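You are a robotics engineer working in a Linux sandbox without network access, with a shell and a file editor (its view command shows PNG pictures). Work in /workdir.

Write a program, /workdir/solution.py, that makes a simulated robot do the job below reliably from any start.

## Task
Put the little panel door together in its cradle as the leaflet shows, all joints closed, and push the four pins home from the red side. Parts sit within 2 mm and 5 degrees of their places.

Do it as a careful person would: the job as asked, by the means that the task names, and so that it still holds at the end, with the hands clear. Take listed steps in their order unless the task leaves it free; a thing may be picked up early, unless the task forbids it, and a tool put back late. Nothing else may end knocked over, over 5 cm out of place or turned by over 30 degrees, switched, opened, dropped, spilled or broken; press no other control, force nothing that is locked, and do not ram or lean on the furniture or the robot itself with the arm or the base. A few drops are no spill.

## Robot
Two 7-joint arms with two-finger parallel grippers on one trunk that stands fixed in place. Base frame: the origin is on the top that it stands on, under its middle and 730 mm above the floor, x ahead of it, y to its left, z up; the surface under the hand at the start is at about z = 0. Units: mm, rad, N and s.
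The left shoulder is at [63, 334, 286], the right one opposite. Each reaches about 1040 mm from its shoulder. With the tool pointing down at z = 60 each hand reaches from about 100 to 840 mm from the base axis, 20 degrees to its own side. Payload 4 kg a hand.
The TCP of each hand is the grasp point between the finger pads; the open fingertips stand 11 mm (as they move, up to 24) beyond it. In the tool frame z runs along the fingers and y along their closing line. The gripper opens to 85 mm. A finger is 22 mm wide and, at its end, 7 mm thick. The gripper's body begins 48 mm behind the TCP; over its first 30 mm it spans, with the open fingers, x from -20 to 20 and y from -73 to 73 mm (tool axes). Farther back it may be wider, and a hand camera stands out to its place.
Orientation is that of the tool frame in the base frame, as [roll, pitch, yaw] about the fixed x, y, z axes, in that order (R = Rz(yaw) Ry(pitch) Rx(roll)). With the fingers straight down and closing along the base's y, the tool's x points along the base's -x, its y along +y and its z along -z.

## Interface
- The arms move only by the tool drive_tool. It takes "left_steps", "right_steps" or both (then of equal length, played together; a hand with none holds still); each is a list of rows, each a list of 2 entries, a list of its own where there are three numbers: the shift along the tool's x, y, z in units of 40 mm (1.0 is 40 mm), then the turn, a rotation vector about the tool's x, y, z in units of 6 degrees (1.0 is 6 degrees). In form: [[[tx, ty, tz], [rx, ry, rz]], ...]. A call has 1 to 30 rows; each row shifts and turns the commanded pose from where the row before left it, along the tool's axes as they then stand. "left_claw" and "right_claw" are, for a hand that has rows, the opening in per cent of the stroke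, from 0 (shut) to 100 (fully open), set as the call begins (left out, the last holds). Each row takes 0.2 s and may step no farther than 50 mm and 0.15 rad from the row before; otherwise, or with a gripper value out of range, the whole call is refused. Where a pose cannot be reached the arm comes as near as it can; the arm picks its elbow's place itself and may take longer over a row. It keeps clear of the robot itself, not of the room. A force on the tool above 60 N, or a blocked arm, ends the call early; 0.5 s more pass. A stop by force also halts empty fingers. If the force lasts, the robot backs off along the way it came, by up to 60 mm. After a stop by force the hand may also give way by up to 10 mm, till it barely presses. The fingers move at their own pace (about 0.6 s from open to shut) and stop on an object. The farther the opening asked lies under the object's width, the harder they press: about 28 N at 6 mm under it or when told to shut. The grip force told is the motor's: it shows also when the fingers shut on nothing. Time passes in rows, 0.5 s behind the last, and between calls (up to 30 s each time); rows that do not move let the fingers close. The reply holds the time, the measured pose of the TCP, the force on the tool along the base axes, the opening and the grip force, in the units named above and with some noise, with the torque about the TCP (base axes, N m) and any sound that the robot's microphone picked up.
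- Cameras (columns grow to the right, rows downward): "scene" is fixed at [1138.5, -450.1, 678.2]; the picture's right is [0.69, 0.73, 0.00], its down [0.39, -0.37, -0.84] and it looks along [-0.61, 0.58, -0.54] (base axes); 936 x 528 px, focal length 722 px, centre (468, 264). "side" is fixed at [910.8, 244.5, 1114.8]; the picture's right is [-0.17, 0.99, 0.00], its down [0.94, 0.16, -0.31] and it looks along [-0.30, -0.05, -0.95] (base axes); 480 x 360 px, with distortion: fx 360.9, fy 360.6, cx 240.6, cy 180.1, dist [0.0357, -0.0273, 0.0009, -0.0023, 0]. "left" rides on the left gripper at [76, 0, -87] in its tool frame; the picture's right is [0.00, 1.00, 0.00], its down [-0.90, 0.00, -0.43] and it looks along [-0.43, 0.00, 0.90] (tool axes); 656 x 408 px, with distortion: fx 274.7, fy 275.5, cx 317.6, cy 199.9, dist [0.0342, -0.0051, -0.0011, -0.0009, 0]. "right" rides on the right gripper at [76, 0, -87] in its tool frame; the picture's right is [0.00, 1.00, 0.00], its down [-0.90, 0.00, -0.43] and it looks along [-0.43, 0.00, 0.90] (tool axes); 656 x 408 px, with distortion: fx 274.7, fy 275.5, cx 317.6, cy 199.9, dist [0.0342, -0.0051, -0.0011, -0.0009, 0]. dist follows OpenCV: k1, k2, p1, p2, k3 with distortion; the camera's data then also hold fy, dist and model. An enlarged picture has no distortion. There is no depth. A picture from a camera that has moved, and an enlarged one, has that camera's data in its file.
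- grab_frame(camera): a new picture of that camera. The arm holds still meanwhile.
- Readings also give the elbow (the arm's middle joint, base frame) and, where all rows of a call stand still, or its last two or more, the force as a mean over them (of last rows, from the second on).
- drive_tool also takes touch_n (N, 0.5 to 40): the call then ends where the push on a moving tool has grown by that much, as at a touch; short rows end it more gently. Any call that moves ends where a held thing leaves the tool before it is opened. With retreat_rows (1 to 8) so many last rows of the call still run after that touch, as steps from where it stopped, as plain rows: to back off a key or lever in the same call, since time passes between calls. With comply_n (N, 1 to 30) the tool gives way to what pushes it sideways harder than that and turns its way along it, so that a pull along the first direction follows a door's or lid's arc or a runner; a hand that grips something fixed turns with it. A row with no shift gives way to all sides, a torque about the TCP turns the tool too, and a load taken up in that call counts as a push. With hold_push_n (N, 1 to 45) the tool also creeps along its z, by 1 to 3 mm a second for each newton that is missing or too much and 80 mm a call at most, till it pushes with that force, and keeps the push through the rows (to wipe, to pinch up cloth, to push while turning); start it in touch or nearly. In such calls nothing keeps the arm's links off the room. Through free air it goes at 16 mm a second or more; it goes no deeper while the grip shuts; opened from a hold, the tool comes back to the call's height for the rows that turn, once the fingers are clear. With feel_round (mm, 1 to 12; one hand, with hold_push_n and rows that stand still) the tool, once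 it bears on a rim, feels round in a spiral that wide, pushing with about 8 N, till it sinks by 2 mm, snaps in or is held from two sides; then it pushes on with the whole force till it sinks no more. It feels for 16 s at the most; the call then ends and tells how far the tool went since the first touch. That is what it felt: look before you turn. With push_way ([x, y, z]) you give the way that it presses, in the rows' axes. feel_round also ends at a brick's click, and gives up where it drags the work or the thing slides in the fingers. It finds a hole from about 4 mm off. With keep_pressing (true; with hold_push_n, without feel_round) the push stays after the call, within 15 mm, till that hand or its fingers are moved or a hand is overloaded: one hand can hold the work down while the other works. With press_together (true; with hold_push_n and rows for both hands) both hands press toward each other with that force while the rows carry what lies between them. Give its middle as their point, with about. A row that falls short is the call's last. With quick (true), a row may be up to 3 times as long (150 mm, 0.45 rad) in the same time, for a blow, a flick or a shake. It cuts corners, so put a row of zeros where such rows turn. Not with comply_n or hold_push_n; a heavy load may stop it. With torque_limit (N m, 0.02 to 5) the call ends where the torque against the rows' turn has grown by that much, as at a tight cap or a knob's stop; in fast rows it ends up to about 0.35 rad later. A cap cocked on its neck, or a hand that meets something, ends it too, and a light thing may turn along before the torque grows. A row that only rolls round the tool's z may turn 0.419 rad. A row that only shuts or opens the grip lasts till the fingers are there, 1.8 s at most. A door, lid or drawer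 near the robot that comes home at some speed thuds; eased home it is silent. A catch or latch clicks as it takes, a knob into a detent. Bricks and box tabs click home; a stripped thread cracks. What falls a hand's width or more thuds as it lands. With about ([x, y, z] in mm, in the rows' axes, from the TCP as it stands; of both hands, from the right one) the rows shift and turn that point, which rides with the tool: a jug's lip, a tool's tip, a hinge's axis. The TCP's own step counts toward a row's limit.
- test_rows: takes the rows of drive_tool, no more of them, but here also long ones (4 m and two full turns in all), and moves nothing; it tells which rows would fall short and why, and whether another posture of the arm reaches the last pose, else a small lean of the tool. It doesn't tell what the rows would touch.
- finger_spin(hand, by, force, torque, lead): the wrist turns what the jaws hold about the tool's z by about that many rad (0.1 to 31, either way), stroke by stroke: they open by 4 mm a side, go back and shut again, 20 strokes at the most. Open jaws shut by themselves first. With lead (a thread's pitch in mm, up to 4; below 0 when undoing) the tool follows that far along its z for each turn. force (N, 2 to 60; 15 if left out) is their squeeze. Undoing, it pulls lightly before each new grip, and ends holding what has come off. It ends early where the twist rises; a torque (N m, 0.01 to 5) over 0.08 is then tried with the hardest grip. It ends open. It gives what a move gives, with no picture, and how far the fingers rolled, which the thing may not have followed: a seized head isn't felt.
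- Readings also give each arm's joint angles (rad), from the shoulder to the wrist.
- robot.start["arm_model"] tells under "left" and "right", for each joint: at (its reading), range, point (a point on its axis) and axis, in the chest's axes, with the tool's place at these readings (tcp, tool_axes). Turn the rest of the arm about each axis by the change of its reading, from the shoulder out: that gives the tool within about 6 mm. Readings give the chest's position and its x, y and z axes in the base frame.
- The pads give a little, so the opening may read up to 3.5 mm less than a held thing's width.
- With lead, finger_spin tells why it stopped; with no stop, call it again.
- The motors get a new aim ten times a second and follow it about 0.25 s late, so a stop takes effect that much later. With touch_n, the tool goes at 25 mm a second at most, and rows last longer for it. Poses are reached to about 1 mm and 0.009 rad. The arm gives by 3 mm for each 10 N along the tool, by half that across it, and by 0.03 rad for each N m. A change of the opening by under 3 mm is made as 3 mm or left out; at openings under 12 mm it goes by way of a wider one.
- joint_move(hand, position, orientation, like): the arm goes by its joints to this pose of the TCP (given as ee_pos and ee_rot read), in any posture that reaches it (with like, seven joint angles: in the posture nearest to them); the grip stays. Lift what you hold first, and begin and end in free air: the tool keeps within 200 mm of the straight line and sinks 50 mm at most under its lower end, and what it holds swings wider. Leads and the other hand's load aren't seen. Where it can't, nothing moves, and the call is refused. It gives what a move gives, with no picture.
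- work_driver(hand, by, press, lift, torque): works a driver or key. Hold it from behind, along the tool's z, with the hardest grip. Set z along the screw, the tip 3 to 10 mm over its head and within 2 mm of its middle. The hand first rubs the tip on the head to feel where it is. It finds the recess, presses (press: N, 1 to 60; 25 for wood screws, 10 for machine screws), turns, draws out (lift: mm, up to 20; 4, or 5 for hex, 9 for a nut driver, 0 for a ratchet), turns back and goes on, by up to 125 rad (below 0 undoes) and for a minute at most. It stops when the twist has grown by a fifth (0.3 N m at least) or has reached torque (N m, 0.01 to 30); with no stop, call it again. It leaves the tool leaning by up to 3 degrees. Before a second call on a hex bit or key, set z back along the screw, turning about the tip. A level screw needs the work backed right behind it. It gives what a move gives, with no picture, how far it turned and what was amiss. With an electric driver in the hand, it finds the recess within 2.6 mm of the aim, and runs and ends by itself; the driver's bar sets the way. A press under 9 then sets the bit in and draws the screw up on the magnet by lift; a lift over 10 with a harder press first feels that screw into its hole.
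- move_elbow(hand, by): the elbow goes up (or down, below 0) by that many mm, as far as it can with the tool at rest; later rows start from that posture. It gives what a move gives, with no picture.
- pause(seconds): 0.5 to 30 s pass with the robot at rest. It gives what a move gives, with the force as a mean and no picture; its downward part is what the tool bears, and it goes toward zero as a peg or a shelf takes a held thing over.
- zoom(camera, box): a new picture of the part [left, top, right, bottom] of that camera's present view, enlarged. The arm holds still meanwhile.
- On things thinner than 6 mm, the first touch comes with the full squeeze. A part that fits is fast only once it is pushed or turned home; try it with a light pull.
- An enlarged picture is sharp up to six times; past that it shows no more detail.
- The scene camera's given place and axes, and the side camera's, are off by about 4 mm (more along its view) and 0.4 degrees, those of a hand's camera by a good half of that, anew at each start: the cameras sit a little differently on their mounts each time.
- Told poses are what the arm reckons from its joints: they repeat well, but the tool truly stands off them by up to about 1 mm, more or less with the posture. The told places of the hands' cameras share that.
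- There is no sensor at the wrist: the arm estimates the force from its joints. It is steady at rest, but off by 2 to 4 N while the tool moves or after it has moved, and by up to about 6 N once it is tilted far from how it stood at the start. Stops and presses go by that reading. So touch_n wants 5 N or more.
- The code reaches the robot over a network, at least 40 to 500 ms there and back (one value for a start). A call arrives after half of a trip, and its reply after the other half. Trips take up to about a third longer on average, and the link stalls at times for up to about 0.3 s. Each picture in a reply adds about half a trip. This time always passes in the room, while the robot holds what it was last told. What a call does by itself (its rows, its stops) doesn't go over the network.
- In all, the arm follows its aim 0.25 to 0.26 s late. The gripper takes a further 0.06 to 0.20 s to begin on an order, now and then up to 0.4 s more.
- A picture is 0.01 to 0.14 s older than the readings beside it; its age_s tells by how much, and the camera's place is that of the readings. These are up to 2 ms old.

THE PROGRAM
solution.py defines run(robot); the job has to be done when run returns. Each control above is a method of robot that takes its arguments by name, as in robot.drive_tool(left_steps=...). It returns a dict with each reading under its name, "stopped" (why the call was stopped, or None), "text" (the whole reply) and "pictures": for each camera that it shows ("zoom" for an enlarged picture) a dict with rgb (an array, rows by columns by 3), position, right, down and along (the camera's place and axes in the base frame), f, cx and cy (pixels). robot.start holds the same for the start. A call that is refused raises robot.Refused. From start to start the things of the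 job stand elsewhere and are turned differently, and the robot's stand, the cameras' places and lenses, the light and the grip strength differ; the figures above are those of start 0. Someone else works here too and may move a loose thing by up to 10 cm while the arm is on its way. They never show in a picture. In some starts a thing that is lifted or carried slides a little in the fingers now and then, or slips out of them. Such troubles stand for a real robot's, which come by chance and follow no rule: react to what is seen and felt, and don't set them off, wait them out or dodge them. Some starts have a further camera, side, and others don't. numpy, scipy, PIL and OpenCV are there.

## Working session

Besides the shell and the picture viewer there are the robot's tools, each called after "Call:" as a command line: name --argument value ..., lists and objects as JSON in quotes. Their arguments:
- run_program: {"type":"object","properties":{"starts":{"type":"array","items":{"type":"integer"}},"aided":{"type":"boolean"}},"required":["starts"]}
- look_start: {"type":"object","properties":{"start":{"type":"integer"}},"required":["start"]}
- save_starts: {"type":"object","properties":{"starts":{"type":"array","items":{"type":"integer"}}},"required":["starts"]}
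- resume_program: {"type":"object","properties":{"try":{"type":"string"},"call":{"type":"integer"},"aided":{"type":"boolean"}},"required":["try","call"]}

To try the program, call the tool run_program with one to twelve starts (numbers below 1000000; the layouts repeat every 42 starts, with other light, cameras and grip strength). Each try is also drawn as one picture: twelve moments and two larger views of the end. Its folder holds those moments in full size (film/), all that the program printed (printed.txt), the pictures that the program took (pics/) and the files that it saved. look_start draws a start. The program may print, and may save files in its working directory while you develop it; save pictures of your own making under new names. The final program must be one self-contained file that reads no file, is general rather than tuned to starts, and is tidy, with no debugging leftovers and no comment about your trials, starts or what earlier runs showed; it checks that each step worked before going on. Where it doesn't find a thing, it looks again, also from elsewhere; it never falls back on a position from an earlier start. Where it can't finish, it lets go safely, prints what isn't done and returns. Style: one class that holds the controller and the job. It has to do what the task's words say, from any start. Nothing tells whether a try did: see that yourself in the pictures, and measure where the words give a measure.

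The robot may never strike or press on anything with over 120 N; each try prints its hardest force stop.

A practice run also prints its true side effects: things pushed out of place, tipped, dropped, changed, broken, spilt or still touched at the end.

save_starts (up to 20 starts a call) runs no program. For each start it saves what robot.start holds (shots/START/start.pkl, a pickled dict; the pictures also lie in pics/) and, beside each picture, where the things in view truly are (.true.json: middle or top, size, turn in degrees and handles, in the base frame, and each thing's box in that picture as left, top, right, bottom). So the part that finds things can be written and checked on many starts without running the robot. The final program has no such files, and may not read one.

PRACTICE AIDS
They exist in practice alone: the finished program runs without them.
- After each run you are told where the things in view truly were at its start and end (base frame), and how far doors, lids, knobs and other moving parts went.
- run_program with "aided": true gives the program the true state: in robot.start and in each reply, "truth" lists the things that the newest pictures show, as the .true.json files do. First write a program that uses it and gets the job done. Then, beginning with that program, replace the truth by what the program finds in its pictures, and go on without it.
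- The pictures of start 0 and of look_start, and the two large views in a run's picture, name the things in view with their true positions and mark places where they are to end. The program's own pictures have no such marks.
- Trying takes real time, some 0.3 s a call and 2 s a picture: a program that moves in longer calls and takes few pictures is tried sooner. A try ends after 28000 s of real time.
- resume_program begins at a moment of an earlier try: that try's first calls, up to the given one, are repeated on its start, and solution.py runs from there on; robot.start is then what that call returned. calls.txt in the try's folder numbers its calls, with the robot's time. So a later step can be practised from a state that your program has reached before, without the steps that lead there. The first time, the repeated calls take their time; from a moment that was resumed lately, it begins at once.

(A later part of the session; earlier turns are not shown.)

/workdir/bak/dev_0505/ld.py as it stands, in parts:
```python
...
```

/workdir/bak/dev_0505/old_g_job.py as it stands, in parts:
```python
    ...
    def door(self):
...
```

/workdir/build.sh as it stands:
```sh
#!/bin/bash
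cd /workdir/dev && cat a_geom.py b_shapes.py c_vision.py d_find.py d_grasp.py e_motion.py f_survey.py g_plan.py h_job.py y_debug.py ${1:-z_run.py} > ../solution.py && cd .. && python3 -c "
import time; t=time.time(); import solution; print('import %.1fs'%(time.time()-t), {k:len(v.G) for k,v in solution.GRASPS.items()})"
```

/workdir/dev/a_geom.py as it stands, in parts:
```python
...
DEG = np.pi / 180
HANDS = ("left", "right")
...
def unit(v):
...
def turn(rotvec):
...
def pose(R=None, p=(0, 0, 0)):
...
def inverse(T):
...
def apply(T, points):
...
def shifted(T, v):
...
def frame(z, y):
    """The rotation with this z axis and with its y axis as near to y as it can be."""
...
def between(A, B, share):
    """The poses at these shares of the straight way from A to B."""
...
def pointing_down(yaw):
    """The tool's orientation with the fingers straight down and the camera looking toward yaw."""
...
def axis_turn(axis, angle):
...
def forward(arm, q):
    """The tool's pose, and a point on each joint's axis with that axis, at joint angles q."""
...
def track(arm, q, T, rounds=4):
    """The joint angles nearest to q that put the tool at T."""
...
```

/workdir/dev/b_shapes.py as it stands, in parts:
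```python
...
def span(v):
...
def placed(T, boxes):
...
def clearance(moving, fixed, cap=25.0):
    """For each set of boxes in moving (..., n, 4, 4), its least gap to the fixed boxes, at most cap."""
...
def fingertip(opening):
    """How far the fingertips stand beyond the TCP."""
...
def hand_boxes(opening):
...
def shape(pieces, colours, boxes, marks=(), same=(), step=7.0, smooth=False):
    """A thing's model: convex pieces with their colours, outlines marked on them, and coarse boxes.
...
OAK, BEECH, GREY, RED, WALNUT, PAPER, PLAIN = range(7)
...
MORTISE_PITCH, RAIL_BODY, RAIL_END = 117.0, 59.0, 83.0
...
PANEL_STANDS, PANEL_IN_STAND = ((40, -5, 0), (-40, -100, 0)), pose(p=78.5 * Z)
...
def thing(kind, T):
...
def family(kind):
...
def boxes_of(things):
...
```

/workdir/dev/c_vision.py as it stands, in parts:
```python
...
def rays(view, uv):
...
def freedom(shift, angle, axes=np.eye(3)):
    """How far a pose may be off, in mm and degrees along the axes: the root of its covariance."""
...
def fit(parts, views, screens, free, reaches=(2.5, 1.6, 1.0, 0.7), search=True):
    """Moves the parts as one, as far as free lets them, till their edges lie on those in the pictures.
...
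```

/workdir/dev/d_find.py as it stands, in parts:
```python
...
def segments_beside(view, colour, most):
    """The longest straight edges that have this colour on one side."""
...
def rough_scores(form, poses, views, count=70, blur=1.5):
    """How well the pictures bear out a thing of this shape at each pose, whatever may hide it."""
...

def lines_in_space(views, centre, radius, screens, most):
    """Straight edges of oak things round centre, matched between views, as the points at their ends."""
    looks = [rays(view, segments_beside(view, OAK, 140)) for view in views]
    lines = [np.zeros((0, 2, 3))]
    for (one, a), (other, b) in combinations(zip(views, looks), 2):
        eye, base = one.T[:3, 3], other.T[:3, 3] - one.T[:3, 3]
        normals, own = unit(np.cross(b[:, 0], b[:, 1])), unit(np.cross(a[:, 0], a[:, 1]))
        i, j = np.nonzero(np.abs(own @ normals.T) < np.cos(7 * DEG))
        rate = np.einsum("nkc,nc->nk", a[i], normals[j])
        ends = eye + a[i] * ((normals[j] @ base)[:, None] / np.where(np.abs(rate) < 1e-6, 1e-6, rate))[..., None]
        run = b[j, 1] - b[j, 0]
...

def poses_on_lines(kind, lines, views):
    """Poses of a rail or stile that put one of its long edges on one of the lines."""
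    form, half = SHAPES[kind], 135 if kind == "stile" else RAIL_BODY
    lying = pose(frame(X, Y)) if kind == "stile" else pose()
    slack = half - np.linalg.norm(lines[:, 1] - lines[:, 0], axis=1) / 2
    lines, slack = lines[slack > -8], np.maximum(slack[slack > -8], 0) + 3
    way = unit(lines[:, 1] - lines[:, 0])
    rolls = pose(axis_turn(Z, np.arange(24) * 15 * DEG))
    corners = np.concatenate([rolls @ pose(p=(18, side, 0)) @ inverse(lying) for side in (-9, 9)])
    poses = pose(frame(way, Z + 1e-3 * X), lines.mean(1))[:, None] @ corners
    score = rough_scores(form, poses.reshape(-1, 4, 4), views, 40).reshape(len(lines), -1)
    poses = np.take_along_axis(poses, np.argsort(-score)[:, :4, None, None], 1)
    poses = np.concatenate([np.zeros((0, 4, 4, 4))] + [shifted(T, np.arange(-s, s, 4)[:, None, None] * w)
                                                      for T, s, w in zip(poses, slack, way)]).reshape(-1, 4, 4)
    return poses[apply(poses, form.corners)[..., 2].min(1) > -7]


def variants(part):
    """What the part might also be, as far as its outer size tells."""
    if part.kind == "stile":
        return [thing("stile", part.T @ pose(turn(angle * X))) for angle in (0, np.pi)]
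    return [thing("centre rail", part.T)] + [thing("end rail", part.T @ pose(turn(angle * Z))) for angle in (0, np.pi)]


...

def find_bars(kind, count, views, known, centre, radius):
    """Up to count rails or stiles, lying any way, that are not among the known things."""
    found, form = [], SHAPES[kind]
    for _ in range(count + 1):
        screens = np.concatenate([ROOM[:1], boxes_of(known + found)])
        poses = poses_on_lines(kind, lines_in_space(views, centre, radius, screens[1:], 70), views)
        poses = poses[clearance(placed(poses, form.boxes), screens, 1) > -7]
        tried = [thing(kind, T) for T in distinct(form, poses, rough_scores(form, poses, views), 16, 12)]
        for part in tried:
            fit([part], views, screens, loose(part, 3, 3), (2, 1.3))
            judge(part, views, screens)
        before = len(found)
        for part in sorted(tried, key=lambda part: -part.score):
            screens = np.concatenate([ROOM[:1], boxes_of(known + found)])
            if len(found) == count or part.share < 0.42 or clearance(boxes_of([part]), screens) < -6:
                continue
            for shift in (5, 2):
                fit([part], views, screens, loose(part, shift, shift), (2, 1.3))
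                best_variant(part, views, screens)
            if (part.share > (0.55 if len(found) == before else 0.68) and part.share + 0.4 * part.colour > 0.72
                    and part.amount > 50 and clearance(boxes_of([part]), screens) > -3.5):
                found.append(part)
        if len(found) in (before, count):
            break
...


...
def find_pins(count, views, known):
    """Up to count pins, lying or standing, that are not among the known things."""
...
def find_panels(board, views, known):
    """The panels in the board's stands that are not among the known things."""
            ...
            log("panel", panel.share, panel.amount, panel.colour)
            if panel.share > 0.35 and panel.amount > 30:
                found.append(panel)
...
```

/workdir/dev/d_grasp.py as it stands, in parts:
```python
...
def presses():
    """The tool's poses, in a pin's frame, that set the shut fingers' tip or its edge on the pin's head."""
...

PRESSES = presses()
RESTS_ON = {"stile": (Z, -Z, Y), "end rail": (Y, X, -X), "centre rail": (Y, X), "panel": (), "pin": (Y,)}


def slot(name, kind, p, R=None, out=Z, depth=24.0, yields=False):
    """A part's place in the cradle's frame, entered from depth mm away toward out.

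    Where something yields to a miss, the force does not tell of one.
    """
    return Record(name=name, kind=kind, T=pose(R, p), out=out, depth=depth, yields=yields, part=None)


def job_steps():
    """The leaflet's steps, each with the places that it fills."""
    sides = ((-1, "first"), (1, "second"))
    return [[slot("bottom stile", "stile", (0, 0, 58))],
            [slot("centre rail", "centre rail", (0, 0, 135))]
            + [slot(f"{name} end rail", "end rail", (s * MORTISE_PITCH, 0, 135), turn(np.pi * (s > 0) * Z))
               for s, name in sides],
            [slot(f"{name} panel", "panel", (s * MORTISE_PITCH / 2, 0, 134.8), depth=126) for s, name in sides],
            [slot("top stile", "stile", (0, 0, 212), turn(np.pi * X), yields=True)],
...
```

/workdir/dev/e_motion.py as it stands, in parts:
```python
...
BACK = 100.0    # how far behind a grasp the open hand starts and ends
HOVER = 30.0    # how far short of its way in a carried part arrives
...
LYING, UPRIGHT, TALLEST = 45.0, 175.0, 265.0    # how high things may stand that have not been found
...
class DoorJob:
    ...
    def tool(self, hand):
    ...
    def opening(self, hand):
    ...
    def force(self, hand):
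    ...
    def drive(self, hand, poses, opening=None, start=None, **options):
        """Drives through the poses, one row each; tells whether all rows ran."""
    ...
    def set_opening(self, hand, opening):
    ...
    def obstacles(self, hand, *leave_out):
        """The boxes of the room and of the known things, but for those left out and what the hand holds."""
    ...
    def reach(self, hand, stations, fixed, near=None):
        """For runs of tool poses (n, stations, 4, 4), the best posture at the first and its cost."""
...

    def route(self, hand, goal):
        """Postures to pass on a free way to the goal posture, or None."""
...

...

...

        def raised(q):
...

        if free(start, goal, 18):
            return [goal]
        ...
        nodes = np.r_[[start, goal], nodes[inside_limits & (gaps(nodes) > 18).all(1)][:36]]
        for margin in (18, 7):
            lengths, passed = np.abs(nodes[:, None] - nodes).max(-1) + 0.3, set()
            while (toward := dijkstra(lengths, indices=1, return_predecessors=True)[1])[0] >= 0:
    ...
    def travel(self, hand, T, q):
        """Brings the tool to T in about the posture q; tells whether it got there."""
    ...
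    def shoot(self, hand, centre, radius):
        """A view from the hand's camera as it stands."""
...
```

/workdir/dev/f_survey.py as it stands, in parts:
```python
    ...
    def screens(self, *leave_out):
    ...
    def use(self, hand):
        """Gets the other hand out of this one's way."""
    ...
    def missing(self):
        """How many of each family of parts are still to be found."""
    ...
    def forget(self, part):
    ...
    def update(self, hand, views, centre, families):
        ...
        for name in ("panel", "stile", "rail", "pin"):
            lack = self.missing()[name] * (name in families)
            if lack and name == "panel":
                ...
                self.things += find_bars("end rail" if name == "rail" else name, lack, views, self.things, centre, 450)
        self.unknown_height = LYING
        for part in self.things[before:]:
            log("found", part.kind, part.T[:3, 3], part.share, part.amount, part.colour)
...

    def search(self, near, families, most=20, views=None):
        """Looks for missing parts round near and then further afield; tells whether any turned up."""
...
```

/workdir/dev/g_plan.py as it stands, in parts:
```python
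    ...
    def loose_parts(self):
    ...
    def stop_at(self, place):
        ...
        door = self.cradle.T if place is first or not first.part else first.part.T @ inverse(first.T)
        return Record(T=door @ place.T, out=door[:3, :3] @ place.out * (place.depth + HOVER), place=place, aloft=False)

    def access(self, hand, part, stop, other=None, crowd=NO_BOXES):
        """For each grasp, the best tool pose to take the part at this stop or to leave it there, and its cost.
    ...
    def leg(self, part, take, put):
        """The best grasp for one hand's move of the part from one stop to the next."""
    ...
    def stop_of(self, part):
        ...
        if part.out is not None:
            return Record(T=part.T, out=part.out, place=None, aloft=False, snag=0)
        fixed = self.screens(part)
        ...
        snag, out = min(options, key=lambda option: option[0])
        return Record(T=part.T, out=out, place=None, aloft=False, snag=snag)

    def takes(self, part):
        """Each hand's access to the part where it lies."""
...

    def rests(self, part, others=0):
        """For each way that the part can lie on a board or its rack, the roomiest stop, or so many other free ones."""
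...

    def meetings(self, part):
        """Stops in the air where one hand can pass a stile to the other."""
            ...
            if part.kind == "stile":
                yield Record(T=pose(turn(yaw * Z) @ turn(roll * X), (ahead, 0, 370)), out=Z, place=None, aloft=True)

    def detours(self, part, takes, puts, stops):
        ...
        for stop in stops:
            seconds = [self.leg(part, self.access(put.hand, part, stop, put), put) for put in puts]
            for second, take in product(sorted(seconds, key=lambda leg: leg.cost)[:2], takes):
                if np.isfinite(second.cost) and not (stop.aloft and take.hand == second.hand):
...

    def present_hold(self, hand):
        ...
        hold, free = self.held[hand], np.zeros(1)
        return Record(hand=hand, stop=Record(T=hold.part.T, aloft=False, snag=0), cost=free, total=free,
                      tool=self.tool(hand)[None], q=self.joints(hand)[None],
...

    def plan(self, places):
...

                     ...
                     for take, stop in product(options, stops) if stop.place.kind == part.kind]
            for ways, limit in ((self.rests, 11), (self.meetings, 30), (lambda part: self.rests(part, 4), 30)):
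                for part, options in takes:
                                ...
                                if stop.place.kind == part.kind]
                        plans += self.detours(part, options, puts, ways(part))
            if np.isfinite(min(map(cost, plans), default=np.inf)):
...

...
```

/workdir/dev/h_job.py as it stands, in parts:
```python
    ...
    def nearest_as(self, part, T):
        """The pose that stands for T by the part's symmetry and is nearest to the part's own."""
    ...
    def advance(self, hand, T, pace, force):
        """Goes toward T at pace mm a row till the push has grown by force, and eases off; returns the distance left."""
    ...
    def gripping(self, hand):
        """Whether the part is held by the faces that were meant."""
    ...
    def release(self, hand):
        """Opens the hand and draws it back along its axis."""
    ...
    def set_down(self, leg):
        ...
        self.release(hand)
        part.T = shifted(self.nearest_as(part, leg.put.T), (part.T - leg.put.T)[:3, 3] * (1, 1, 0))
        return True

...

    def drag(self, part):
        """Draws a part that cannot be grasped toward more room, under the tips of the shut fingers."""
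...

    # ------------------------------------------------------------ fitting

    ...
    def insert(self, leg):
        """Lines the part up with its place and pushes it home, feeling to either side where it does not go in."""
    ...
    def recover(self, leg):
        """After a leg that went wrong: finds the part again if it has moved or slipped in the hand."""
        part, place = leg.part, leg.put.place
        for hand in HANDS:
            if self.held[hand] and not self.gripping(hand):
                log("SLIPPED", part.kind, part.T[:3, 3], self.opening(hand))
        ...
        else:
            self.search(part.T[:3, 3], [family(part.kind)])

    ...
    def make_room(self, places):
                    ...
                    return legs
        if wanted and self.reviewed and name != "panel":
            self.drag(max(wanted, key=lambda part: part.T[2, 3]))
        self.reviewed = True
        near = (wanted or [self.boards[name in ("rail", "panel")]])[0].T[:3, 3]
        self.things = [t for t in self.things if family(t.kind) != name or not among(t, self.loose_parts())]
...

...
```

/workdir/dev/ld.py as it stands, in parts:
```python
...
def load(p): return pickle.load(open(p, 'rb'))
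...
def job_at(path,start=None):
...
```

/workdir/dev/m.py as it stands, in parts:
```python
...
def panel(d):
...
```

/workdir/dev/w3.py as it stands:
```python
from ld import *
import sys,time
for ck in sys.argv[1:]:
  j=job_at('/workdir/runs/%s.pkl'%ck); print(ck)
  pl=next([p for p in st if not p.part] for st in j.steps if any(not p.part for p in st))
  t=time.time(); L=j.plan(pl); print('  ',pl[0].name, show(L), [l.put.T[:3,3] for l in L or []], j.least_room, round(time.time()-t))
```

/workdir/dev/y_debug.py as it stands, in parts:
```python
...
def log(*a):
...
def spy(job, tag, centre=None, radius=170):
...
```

View /tmp/v.png

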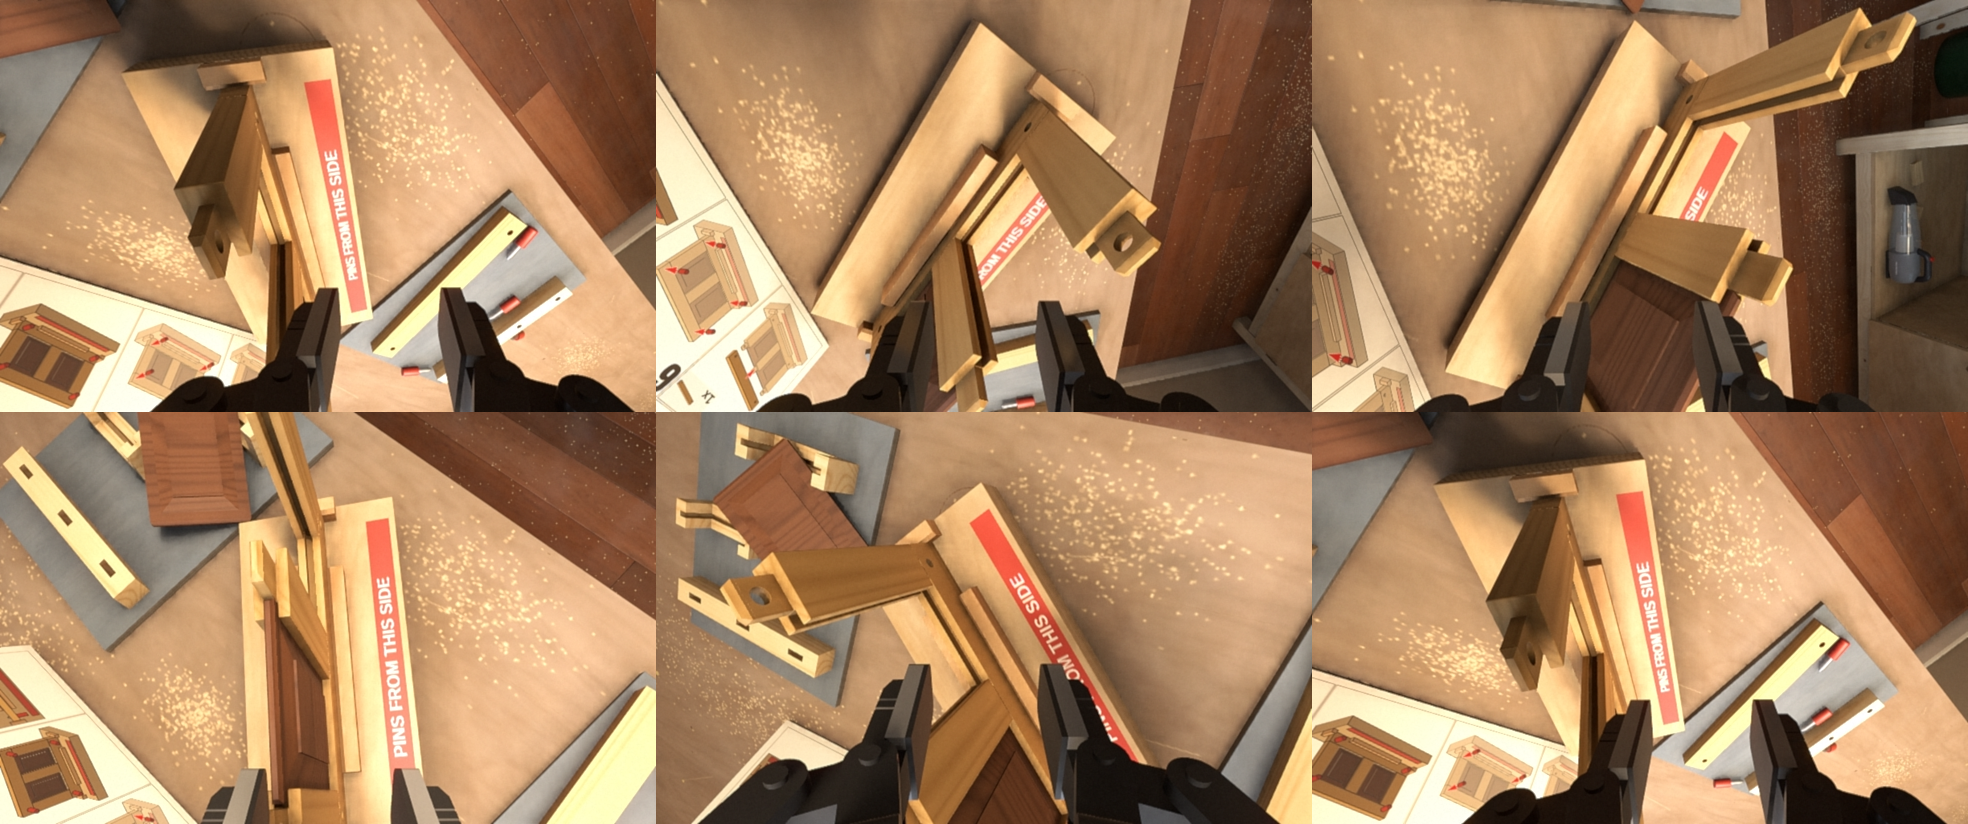

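```bash
cd /workdir/dev && python3 - <<'EOF'
s=open('d_find.py').read()
s=s.replace('''def lines_in_space(views, centre, radius, screens, most):
    """Straight edges of oak things round centre, matched between views, as the points at their ends."""
    looks = [rays(view, segments_beside(view, OAK, 140)) for view in views]''','''def lines_in_space(views, colour, centre, radius, screens, most):
    """Straight edges of things of this colour round centre, matched between views, as the points at their ends."""
    looks = [rays(view, segments_beside(view, colour, 140)) for view in views]''')
a=s.index("def poses_on_lines("); b=s.index("def variants(part)")
s=s[:a]+'''# The axis along which a part's long edges run, half their length, and how far they lie from its middle.
LONG_EDGES = {"stile": [(X, 135, 18, 9)], "end rail": [(Z, RAIL_BODY, 18, 9)],
              "panel": [(Z, 62.5, 47.5, 2.6), (X, 46, 66, 1.5)]}


def poses_on_lines(form, edge, lines, views):
    """Poses of a part that put this edge of it on one of the lines."""
    axis, half, wide, thick = edge
    slack = half - np.linalg.norm(lines[:, 1] - lines[:, 0], axis=1) / 2
    lines, slack = lines[slack > -8], np.maximum(slack[slack > -8], 0) + 3
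    way = unit(lines[:, 1] - lines[:, 0])
    rolls = pose(axis_turn(Z, np.linspace(0, 2 * np.pi, int(wide * 4 / 3), endpoint=False)))
    corners = np.concatenate([rolls @ pose(frame(axis, Y).T, (wide, side, 0)) for side in (-thick, thick)])
    poses = pose(frame(way, Z + 1e-3 * X), lines.mean(1))[:, None] @ corners
    score = rough_scores(form, poses.reshape(-1, 4, 4), views, 40).reshape(poses.shape[:2])
    poses = np.take_along_axis(poses, np.argsort(-score)[:, :4, None, None], 1)
    poses = np.concatenate([np.zeros((0, 4, 4, 4))] + [shifted(T, np.arange(-s, s, 4)[:, None, None] * w)
                                                      for T, s, w in zip(poses, slack, way)]).reshape(-1, 4, 4)
    return poses[apply(poses, form.corners)[..., 2].min(1) > -7]


'''+s[b:]
s=s.replace('''    if part.kind == "stile":
        return [thing("stile", part.T @ pose(turn(angle * X))) for angle in (0, np.pi)]
    return [thing("centre''','''    if part.kind == "panel":
        return [thing("panel", part.T)]
    if part.kind == "stile":
        return [thing("stile", part.T @ pose(turn(angle * X))) for angle in (0, np.pi)]
    return [thing("centre''')
s=s.replace('''def find_bars(kind, count, views, known, centre, radius):
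    """Up to count rails or stiles, lying any way, that are not among the known things."""''','''def find_wooden(kind, count, views, known, centre, radius):
    """Up to count rails, stiles or panels, lying any way, that are not among the known things."""''')
s=s.replace('''        poses = poses_on_lines(kind, lines_in_space(views, centre, radius, screens[1:], 70), views)
''','''        lines = lines_in_space(views, form.spot_colours[0], centre, radius, screens[1:], 70)
        poses = np.concatenate([poses_on_lines(form, edge, lines, views) for edge in LONG_EDGES[kind]])
''')
s=s.replace("if panel.share > 0.35 and panel.amount > 30:","if panel.share > 0.35 and panel.colour > 0.2 and panel.amount > 30:")
open('d_find.py','w').write(s)
s=open('f_survey.py').read()
old=s[s.index('            lack = self.missing()[name] * (name in families)'):s.index("        self.unknown_height = LYING\n        for part in self.things[before:]")]
s=s.replace(old,'''            if name == "panel" and name in families and self.missing()[name]:
                self.things += find_panels(self.boards[1], views, self.things)
            lack = self.missing()[name] * (name in families)
            if lack and name == "pin":
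                self.things += find_pins(lack, views, self.things)
            elif lack:
                self.things += find_wooden("end rail" if name == "rail" else name, lack, views, self.things, centre, 450)
''')
open('f_survey.py','w').write(s)
EOF
cd .. && ./build.sh && cd dev && cat > /tmp/q.py <<'EOF'
import sys,time; sys.path.insert(0,'/workdir/dev')
from ld import *
import glob
for f in sorted(glob.glob('/workdir/runs/018_start10/search_[45]*.pkl'))[:22]:
    views,known,spot=load(f); views=views[-9:]
    known=[thing(k,T) for k,T in known]
    t=time.time(); r=find_wooden('panel',1,views,known,spot,450)
    print(f[-14:],len(views),spot,[(p.T[:3,3],p.T[:3,1],round(p.share,2),round(p.amount),round(p.colour,2)) for p in r],round(time.time()-t,1))
EOF
python3 /tmp/q.py
```

```text
import 2.1s {'stile': 756, 'end rail': 1168, 'centre rail': 584, 'panel': 104, 'pin': 712}
search_417.pkl 5 [574.08 223.89   0.  ] [] 4.4
search_423.pkl 8 [558.25  88.15   0.99] [] 6.8
search_438.pkl 5 [577.31 524.8    0.  ] [(array([604.48, 428.37,  36.51]), array([-0.14,  0.31, -0.94]), 0.65, 702, 0.95)] 4.6
search_444.pkl 8 [573.26 638.38   1.87] [(array([604.43, 428.41,  36.86]), array([-0.14,  0.31, -0.94]), 0.66, 989, 0.96)] 7.2
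search_451.pkl 9 [758.18 449.79   1.57] [(array([604.31, 428.39,  37.24]), array([-0.14,  0.31, -0.94]), 0.65, 1082, 0.96)] 7.6
search_457.pkl 9 [378.32 460.15   1.57] [(array([604.38, 428.63,  37.4 ]), array([ 0.13, -0.31,  0.94]), 0.65, 831, 0.95)] 7.0
search_461.pkl 9 [763.19 633.2    1.87] [(array([604.37, 428.57,  37.36]), array([ 0.13, -0.31,  0.94]), 0.66, 764, 0.95)] 6.8
search_474.pkl 5 [576.83 526.88   0.  ] [(array([604.41, 428.56,  36.73]), array([-0.14,  0.31, -0.94]), 0.64, 739, 0.95)] 4.5
search_480.pkl 8 [573.26 638.38   1.87] [(array([604.64, 428.23,  36.9 ]), array([ 0.14, -0.31,  0.94]), 0.63, 1023, 0.95)] 7.1
search_486.pkl 9 [758.18 449.79   1.57] [(array([604.25, 428.46,  37.4 ]), array([ 0.14, -0.31,  0.94]), 0.62, 1196, 0.95)] 7.8
search_492.pkl 9 [378.32 460.15   1.57] [(array([604.3 , 428.43,  37.29]), array([ 0.14, -0.31,  0.94]), 0.62, 909, 0.94)] 6.3
search_496.pkl 9 [763.19 633.2    1.87] [(array([604.19, 428.31,  37.19]), array([ 0.14, -0.31,  0.94]), 0.63, 840, 0.95)] 7.0
search_509.pkl 5 [577.07 527.05   0.  ] [(array([604.72, 428.82,  36.95]), array([ 0.14, -0.31,  0.94]), 0.63, 737, 0.95)] 4.4
search_515.pkl 8 [573.26 638.38   1.87] [(array([604.84, 428.61,  36.97]), array([ 0.14, -0.31,  0.94]), 0.64, 1028, 0.95)] 7.0
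search_521.pkl 9 [758.18 449.79   1.57] [(array([604.68, 428.47,  37.31]), array([ 0.14, -0.31,  0.94]), 0.64, 1117, 0.95)] 7.7
search_527.pkl 9 [378.32 460.15   1.57] [(array([604.32, 428.13,  37.24]), array([ 0.14, -0.31,  0.94]), 0.66, 780, 0.95)] 6.9
search_531.pkl 9 [763.19 633.2    1.87] [(array([604.29, 428.08,  37.32]), array([ 0.14, -0.31,  0.94]), 0.66, 714, 0.95)] 7.0
search_544.pkl 5 [577.16 525.1    0.  ] [(array([604.52, 428.55,  36.66]), array([-0.14,  0.31, -0.94]), 0.64, 737, 0.96)] 4.2
search_550.pkl 8 [573.26 638.38   1.87] [(array([604.61, 428.32,  36.69]), array([-0.14,  0.31, -0.94]), 0.65, 1022, 0.96)] 6.9
search_556.pkl 9 [758.18 449.79   1.57] [(array([604.49, 428.36,  37.19]), array([-0.14,  0.31, -0.94]), 0.65, 1097, 0.96)] 7.4
search_562.pkl 9 [378.32 460.15   1.57] [(array([604.43, 428.28,  37.26]), array([ 0.14, -0.31,  0.94]), 0.65, 774, 0.95)] 6.8
search_566.pkl 9 [763.19 633.2    1.87] [(array([604.35, 428.23,  37.36]), array([-0.14,  0.31, -0.94]), 0.66, 708, 0.96)] 6.9
```

```bash
cd /workdir/dev && python3 - <<'EOF'
import re
# ---- grasps: scoop path, rests
s=open('d_grasp.py').read()
s=s.replace('''PRESSES = presses()
RESTS_ON = {"stile": (Z, -Z, Y), "end rail": (Y, X, -X), "centre rail": (Y, X), "panel": (), "pin": (Y,)}
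''','''PRESSES = presses()
SCOOP_OPENING = 44.0


def scooping(edge, length, slope, roll, bite):
    """The tool's poses that put a fingertip bite mm under a flat panel's edge, tip the panel up and go down over it.

    edge has its z across the panel, toward the far edge length mm away, and its y up. Also returns the panel's move.
    """
    share, foot = np.linspace(0, 1, 22)[:, None], pose(p=length * Z)
    tipped = edge @ foot @ pose(turn((72 * DEG + np.arcsin(edge[2, 2])) * share * X)) @ inverse(foot)
    pad = np.r_[[edge @ pose(turn(slope * X), -6 * Z)], tipped @ pose(turn(slope * (1 - share) * X), (4 + 5 * share) * Z)]
    pad = np.r_[pad, pad[-1] @ pose(p=np.linspace(0, 38 - bite, 8)[1:, None] * Z)]
    return pad @ pose(turn(roll * Z), (0, SCOOP_OPENING / 2, bite - fingertip(SCOOP_OPENING))), tipped[-1] @ inverse(edge)


# The side that is up where a part is laid down, and the angle from which it is left to fall on that side.
RESTS_ON = {"stile": [(Z, 0), (-Z, 0), (Y, 0)], "end rail": [(Y, 0), (X, 0), (-X, 0), (Y, 48), (Y, -48)],
            "centre rail": [(Y, 0), (X, 0), (Y, 48)], "panel": [], "pin": [(Y, 0)]}
''')
open('d_grasp.py','w').write(s)

s=open('g_plan.py').read()
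a=s.index("    def rests(self, part, others=0):"); b=s.index("    def meetings(self, part):")
s=s[:a]+'''    def rests(self, part, tipped=False, others=0):
        """For each way to lay the part on a board or its rack, the roomiest stop, or so many other free ones."""
        form, length, rng = part.shape, X if part.kind == "stile" else Z, np.random.default_rng(0)
        for at in PANEL_STANDS if part.kind == "panel" and not (tipped or others) else ():
            T = self.boards[1].T @ pose(p=at) @ PANEL_IN_STAND
            if clearance(placed(T, form.boxes), self.screens(part, self.boards[1])) > 0:
                yield stop_on(T, 60 * Z)
        levels = (0,) if part.kind == "pin" or tipped else (0, 1)
        for board, level, (up, tip), yaw in product(self.boards, levels, RESTS_ON[part.kind], np.arange(12) * 30 * DEG):
            R, under = turn(yaw * Z) @ frame(up, length).T, board.shape.boxes[level]
            slack = under[3, :2] - 12 - 15 * tipped - 0.45 * form.radius * np.abs(R @ length)[:2]
            if slack.min() < 0 or bool(tip) != tipped:
                continue
            spots = list(product(*(np.linspace(-s, s, 1 + int(s / 10)) for s in slack), [under[3, 2]]))
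            poses = board.T @ pose(R, under[:3, 3] + spots - (form.corners @ R[2]).min() * Z)
            around = np.concatenate([self.screens(part, board), boxes_of([board])[level + 1:]])
            room = clearance(placed(poses, form.boxes), around, 60)
            free = np.nonzero(room > 10)[0]
            best = free[np.argsort(0.04 * np.linalg.norm(poses[free, :3, 3], axis=1) - room[free])]
            edge = pose(p=(-18 * np.sign(tip), -9, 0))
            for i in rng.permutation(best[1:])[:others] if others else best[:1]:
                yield stop_on(poses[i] @ edge @ pose(turn(tip * DEG * Z)) @ inverse(edge), 55 * Z, after=poses[i])

'''+s[b:]
s=s.replace("return Record(T=door @ place.T, out=door[:3, :3] @ place.out * (place.depth + HOVER), place=place, aloft=False)",
            "return stop_on(door @ place.T, door[:3, :3] @ place.out * (place.depth + HOVER), place=place)")
s=s.replace("return Record(T=part.T, out=part.out, place=None, aloft=False, snag=0)","return stop_on(part.T, part.out)")
s=s.replace("return Record(T=part.T, out=out, place=None, aloft=False, snag=snag)","return stop_on(part.T, out, snag=snag)")
s=s.replace("yield Record(T=pose(turn(yaw * Z) @ turn(roll * X), (ahead, 0, 370)), out=Z, place=None, aloft=True)","yield stop_on(pose(turn(yaw * Z) @ turn(roll * X), (ahead, 0, 370)), Z, aloft=True)")
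s=s.replace("stop=Record(T=hold.part.T, aloft=False, snag=0)","stop=stop_on(hold.part.T, Z)")
s=s.replace('''            seconds = [self.leg(part, self.access(put.hand, part, stop, put), put) for put in puts]
''','''            lying = stop_on(stop.after, stop.out, aloft=stop.aloft)
            seconds = [self.leg(part, self.access(put.hand, part, lying, put), put) for put in puts]
''')
s=s.replace("for ways, limit in ((self.rests, 11), (self.meetings, 30), (lambda part: self.rests(part, 4), 30)):",
 "for limit, ways, *more in ((11, self.rests), (30, self.meetings), (22, self.rests, True),\n                                       (30, self.rests, False, 4), (30, self.rests, True, 4)):")
s=s.replace("puts, ways(part))","puts, ways(part, *more))")
open('g_plan.py','w').write(s)

s=open('d_grasp.py').read()
s=s.replace('''def slot(name,''','''def stop_on(T, out, place=None, aloft=False, after=None, snag=0.0):
    """An end of a part's move, at T, with the vector along which the part leaves it or comes to it.

    It is a place in the door, a meeting aloft, or else a spot where the part lies, or falls over to after.
    snag tells how far the part has to push others aside to leave.
    """
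    return Record(T=T, out=out, place=place, aloft=aloft, after=T if after is None else after, snag=snag)


def slot(name,''')
open('d_grasp.py','w').write(s)

# ---- routes
s=open('e_motion.py').read()
s=s.replace('''    def route(self, hand, goal):''','''    def off_table(self, points):
        """How far the points lie outside the strip of table that the two boards span."""
        start, end = (board.T[:2, 3] for board in self.boards)
        along = np.clip((points[..., :2] - start) @ (end - start) / np.sum((end - start) ** 2), 0, 1)
        return np.maximum(np.linalg.norm(points[..., :2] - start - along[..., None] * (end - start), axis=-1) - 120, 0)

    def route(self, hand, goal):''')
old=s[s.index("        if free(start, goal, 18):"):s.index("        for margin in (18, 7):")]
s=s.replace(old,'''        def lowered(share, rise):
            q = start + share * (goal - start)
            return track(arm, q, pose(forward(arm, q)[0][:3, :3], (1 - share, share) @ ends + rise * Z))

        def lengths_of(nodes):
            """The length of the leg between each two postures; a load makes high and outlying legs count more."""
            legs, exposure = nodes - nodes[:, None], 0.0
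            if self.held[hand]:
                way = forward(arm, nodes[:, None] + np.linspace(0.1, 0.9, 5)[:, None, None, None] * legs)[0][..., :3, 3]
                exposure = np.mean(np.maximum(way[..., 2] - ends[:, 2].max(), 0) / 100 + self.off_table(way) / 50, 0)
            return np.abs(legs).max(-1) * (1 + exposure) + 0.3

        ends = forward(arm, [start, goal])[0][:, :3, 3]
        if lengths_of(np.array([start, goal]))[0, 1] < np.abs(goal - start).max() + 0.6 and free(start, goal, 18):
            return [goal]
        nodes = raised(start) + raised(goal)
        if self.held[hand]:
            nodes += [lowered(share, rise) for share in (0.25, 0.5, 0.75) for rise in (0, 60, 130)]
        nodes = np.r_[nodes, rng.choice(nodes, 50) + rng.normal(size=(50, 7)) * rng.uniform(0.05, 0.4, (50, 1))]
        inside_limits = ((nodes > arm.limits[:, 0] + 0.05) & (nodes < arm.limits[:, 1] - 0.05)).all(1)
        nodes = np.r_[[start, goal], nodes[inside_limits & (gaps(nodes) > 18).all(1)][:40]]
''')
s=s.replace("lengths, passed = np.abs(nodes[:, None] - nodes).max(-1) + 0.3, set()","lengths, passed = lengths_of(nodes), set()")
open('e_motion.py','w').write(s)

# ---- job
s=open('h_job.py').read()
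s=s.replace('''        part.T = shifted(self.nearest_as(part, leg.put.T), (part.T - leg.put.T)[:3, 3] * (1, 1, 0))
''','''        part.T = shifted(leg.put.after @ inverse(leg.put.T) @ self.nearest_as(part, leg.put.T),
                         (part.T - leg.put.T)[:3, 3] * (1, 1, 0))
''')
a=s.index("    def drag(self, part):"); b=s.index("    # ------------------------------------------------------------ fitting")
s=s[:a]+'''    def easiest(self, runs, tolls, fixed, opening, least):
        """Of runs of tool poses, the easiest that leaves the hand that much room: its hand, number, posture and cost."""
        tolls = tolls + np.where(clearance(placed(runs, hand_boxes(opening)), fixed, 5).min(1) > least, 0, np.inf)
        options = [(hand, *self.reach(hand, runs, fixed)) for hand in HANDS]
        hand, q, cost = min(options, key=lambda option: (option[2] + tolls).min())
        i = (cost + tolls).argmin()
        return Record(hand=hand, number=i, q=q[i], cost=cost[i] + tolls[i])

    def ways_to_slide(self, part):
        """The level shifts that are open to the part, first those after which it is easiest to pick up."""
        fixed, start, rated = self.screens(part), part.T, []
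        for length, k in product((45, 90), range(16)):
            way = length * turn(k * np.pi / 8 * Z) @ X
            gaps = clearance(placed(shifted(start, np.linspace(0, 1, 9)[:, None] * way + 3 * Z), part.shape.boxes), fixed)
            if gaps.min() > min(gaps[0], 0) - 1:
                part.T = shifted(start, way)
                ease = self.plan_scoop(part).cost if part.kind == "panel" else min(t.total.min() for t in self.takes(part))
                rated.append((min(ease, 30 + np.linalg.norm(part.T[:3, 3]) / 100) + length / 60
                              + self.off_table(part.T[:3, 3]) / 10, way))
        part.T = start
        return [way for _, way in sorted(rated, key=lambda entry: entry[0])]

    def drag(self, part):
        """Draws a part that cannot be picked up toward more room, under the tips of the shut fingers."""
        body, shares = part.shape.boxes[0], np.linspace(0, 1, 16)[:, None]
        offsets = np.array([0, 0.4, -0.4, 0.8, -0.8])[:, None] * body[3, :3] * (body[3, :3] == body[3, :3].max())
        tops = apply(part.T @ body.T.T * 1, offsets) if False else apply(part.T, body[:3, 3] + offsets)
        tops += Z * (body[3, :3] / np.maximum(np.abs(part.T[2, :3]), 0.01)).min()
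        turns = np.concatenate([turn(lean * DEG * unit(np.cross(Z, -tops[0]))) @ pointing_down(np.arange(18) * 20 * DEG)
                                for lean in (0, 20, 35)])
        tools = pose(turns, tops[:, None] - fingertip(0) * turns[:, :, 2]).reshape(-1, 4, 4)
        tolls = np.repeat(np.linalg.norm(offsets, axis=1) / 15, len(turns))
        for way in self.ways_to_slide(part):
            runs = shifted(tools[:, None], np.r_[[60 * Z], shares[::3] * way, [way + 60 * Z]])
            best = self.easiest(runs, tolls, self.obstacles("left", part), 0, 3)
            log("DRAG", part.kind, way, best.cost)
            if np.isfinite(best.cost):
                hand, (start, touch) = best.hand, runs[best.number, :2]
                self.use(hand)
                self.set_opening(hand, 0)
                if self.travel(hand, start, best.q):
                    self.advance(hand, shifted(touch, -8 * Z), 3, 6)
                    spy(self, "drag", tops[0])
                    self.drive(hand, shifted(self.tool(hand), shares * way), hold_push_n=8, push_way=list(-touch[2, :3]))
                    log("  dragged", self.reading["stopped"], self.tool(hand)[:3, 3] - touch[:3, 3], self.force(hand))
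                    spy(self, "drag", tops[0])
                    self.move(hand, shifted(self.tool(hand), 60 * Z), 15)
                    part.T = shifted(part.T, way)
                    return

    def plan_scoop(self, panel):
        """The best way to get a finger under an edge of the panel, with that edge in the panel's frame."""
        fixed, ways = self.obstacles("left", panel), []
        for same, (across, half, thick), slope, roll in product(panel.shape.same, ((Z, 66.5, 1.3), (X, 47.5, 2.6)),
                                                                np.array([25, 40, 55, 66]) * DEG, (0, np.pi)):
            edge = same @ pose(frame(across, Y), -half * across - thick * Y)
            if (panel.T @ edge)[2, 1] > 0:
                ways.append((edge, 2 * half, slope, roll))
        runs = np.array([scooping(panel.T @ edge, *rest, 1.5)[0][[0, 0, 1, 4, 8, 12, 17, 22, -1]] for edge, *rest in ways])
        deep = runs[:, 0] @ pose(p=8 * Z)
        runs[:, 0] = runs[:, 0] @ pose(p=-BACK * Z)
        tolls = [(133 - length) / 8 + 2 * slope for _, length, slope, _ in ways]
        best = self.easiest(runs, tolls - 0.4 * clearance(placed(deep, hand_boxes(SCOOP_OPENING)), fixed, 0.5), fixed,
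                            SCOOP_OPENING, -1.0)
        best.way = ways[best.number]
        return best

    def scoop(self, panel):
        """Picks up a panel that lies too flat for a grasp; tells whether it is in the hand."""
        best = self.plan_scoop(panel)
        hand, (edge, *rest) = best.hand, best.way
        log("SCOOP", hand, best.cost, panel.T[:3, 3], (panel.T @ edge)[:3, 2], rest)
        if not np.isfinite(best.cost):
            return False
        self.use(hand)
        self.set_opening(hand, SCOOP_OPENING)
        if not self.travel(hand, scooping(panel.T @ edge, *rest, -BACK)[0][0], best.q):
            return False
        self.move(hand, scooping(panel.T @ edge, *rest, -40)[0][0])
        fit([panel], [self.shoot(hand, panel.T[:3, 3], 110)], self.screens(panel), freedom((2, 2, 0.5), 0.7))
        self.move(hand, scooping(panel.T @ edge, *rest, -8)[0][0], 10)
        bite = 10 - self.advance(hand, scooping(panel.T @ edge, *rest, 10)[0][0], 1, 5)
        tools, move = scooping(panel.T @ edge, *rest, bite)
        log("  bite", bite, self.force(hand))
        spy(self, "scoop", panel.T[:3, 3], 110)
        self.drive(hand, np.r_[between(*tools[:2], [0.3, 0.6]), tools[1:]], touch_n=15)
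        spy(self, "scoop", panel.T[:3, 3], 110)
        self.set_opening(hand, 0)
        in_tool = inverse(tools[-1]) @ move @ panel.T
        in_tool[1, 3] = 0
        self.held[hand] = Record(part=panel, in_tool=in_tool, width=13.8)
        log("  scooped", self.opening(hand), self.reading["stopped"], in_tool[:3, 3])
        if not self.gripping(hand):
            self.release(hand)
            return False
        self.move(hand, shifted(self.tool(hand), 70 * Z), 12)
        return True

'''.replace("apply(part.T @ body.T.T * 1, offsets) if False else ","")+s[b:]
s=s.replace('''        if wanted and self.reviewed and name != "panel":
            self.drag(max(wanted, key=lambda part: part.T[2, 3]))
        self.reviewed = True
''','''        if wanted and name == "panel" and np.isfinite(self.plan_scoop(wanted[0]).cost):
            if self.scoop(wanted[0]):
                return []
        elif wanted and self.reviewed:
            self.drag(max(wanted, key=lambda part: part.T[2, 3]))
        self.reviewed = True
''')
s=s.replace('''        part, place = leg.part, leg.put.place
        for hand in HANDS:''','''        part, place = leg.part, leg.put.place
        last_seen = part.T[:3, 3]
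        for hand in HANDS:''')
s=s.replace("            self.search(part.T[:3, 3], [family(part.kind)])","            self.search(last_seen, [family(part.kind)])")
open('h_job.py','w').write(s)
EOF
cd .. && ./build.sh && cd dev && time python3 w3.py 018_start22/ck_281 2>&1 | cut -c1-450; cat > /tmp/q.py <<'EOF'
import sys,time; sys.path.insert(0,'/workdir/dev')
from ld import *
for ck in ('018_start5/ck_243','018_start8/ck_186'):
    j=job_at('/workdir/runs/%s.pkl'%ck)
    part=[t for t in j.loose_parts() if 'rail' in t.kind][0]
    j.travel=lambda *a: sys.stdout.write('travel %s %s\n'%(a[0],a[1][:3,2:].T)) and False; j.use=j.set_opening=lambda *a: 0
    t=time.time(); w=j.ways_to_slide(part); print(time.time()-t); j.ways_to_slide=lambda p: w[:8]; j.drag(part); print(time.time()-t)
j=job_at('/workdir/runs/018_start10/ck_383.pkl')
views,known,spot=load('/workdir/runs/018_start10/search_444.pkl')
j.forget([t for t in j.loose_parts() if t.kind=='panel'][0])
p=find_wooden('panel',1,views,j.things,spot,450)[0]; j.things.append(p); print(p.T, [t.total.min() for t in j.takes(p)])
t=time.time(); b=j.plan_scoop(p); print(b, time.time()-t)
EOF
python3 /tmp/q.py
```

```text
import 2.0s {'stile': 756, 'end rail': 1168, 'centre rail': 584, 'panel': 104, 'pin': 712}
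018_start22/ck_281
   second end rail [('right', 'end rail', None, array([0.6 , 0.47, 1.26]), 18.0, array([ 0.71, -0.01, -0.71]), array([-0.57,  0.63, -0.53])), ('right', 'end rail', 'second end rail', array([1.44, 1.03, 0.  ]), 36.0, array([-0.84,  0.21, -0.5 ]), array([ 0.32,  0.38, -0.87]))] [array([216.03, -54.39,  28.42]), array([586.76, -64.24, 135.93])] 0.8 3
0.77805495262146
DRAG centre rail [0.0 45.0 0.0] 1.57
travel left [[  0.     0.    -1.  ]
 [663.18 426.47 108.34]]
DRAG centre rail [0.0 90.0 0.0] 1.57
travel left [[  0.     0.    -1.  ]
 [663.18 426.47 108.34]]
DRAG centre rail [-0.0 -45.0 0.0] 3.15
travel left [[  0.     0.    -1.  ]
 [663.11 355.67 108.66]]
DRAG centre rail [-0.0 -90.0 0.0] 3.15
travel left [[  0.     0.    -1.  ]
 [663.11 355.67 108.66]]
DRAG centre rail [17.2 -41.6 0.0] 1.57
travel left [[  0.     0.    -1.  ]
 [663.18 426.47 108.34]]
DRAG centre rail [17.2 41.6 0.0] 1.57
travel left [[  0.     0.    -1.  ]
 [663.18 426.47 108.34]]
DRAG centre rail [31.8 -31.8 0.0] 1.57
travel left [[  0.     0.    -1.  ]
 [663.18 426.47 108.34]]
DRAG centre rail [31.8 31.8 0.0] 1.57
travel left [[  0.     0.    -1.  ]
 [663.18 426.47 108.34]]
1.87418532371521
0.3658123016357422
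DRAG end rail [31.8 -31.8 0.0] inf
DRAG end rail [0.0 45.0 0.0] inf
DRAG end rail [41.6 -17.2 0.0] inf
DRAG end rail [17.2 41.6 0.0] inf
DRAG end rail [45.0 0.0 0.0] inf
DRAG end rail [31.8 31.8 0.0] inf
DRAG end rail [41.6 17.2 0.0] inf
DRAG end rail [63.6 -63.6 0.0] inf
1.1830189228057861
[[ -0.76  -0.14  -0.63 604.43]
 [  0.57   0.31  -0.76 428.41]
 [  0.3   -0.94  -0.16  36.86]
 [  0.     0.     0.     1.  ]] [inf, inf]
namespace(hand='left', number=0, q=array([ 0.82,  1.13, -0.  ,  1.89,  1.28,  1.34,  2.01]), cost=inf, way=(array([[ 1. ,  0. ,  0. ,  0. ],
       [ 0. , -1. , -0. ,  1.3],
       [ 0. ,  0. , -1. , 66.5],
       [ 0. ,  0. ,  0. ,  1. ]]), 133.0, 0.4363323129985824, 0)) 0.03275632858276367
real	0m4.727s
user	0m4.808s
sys	0m0.111s
```

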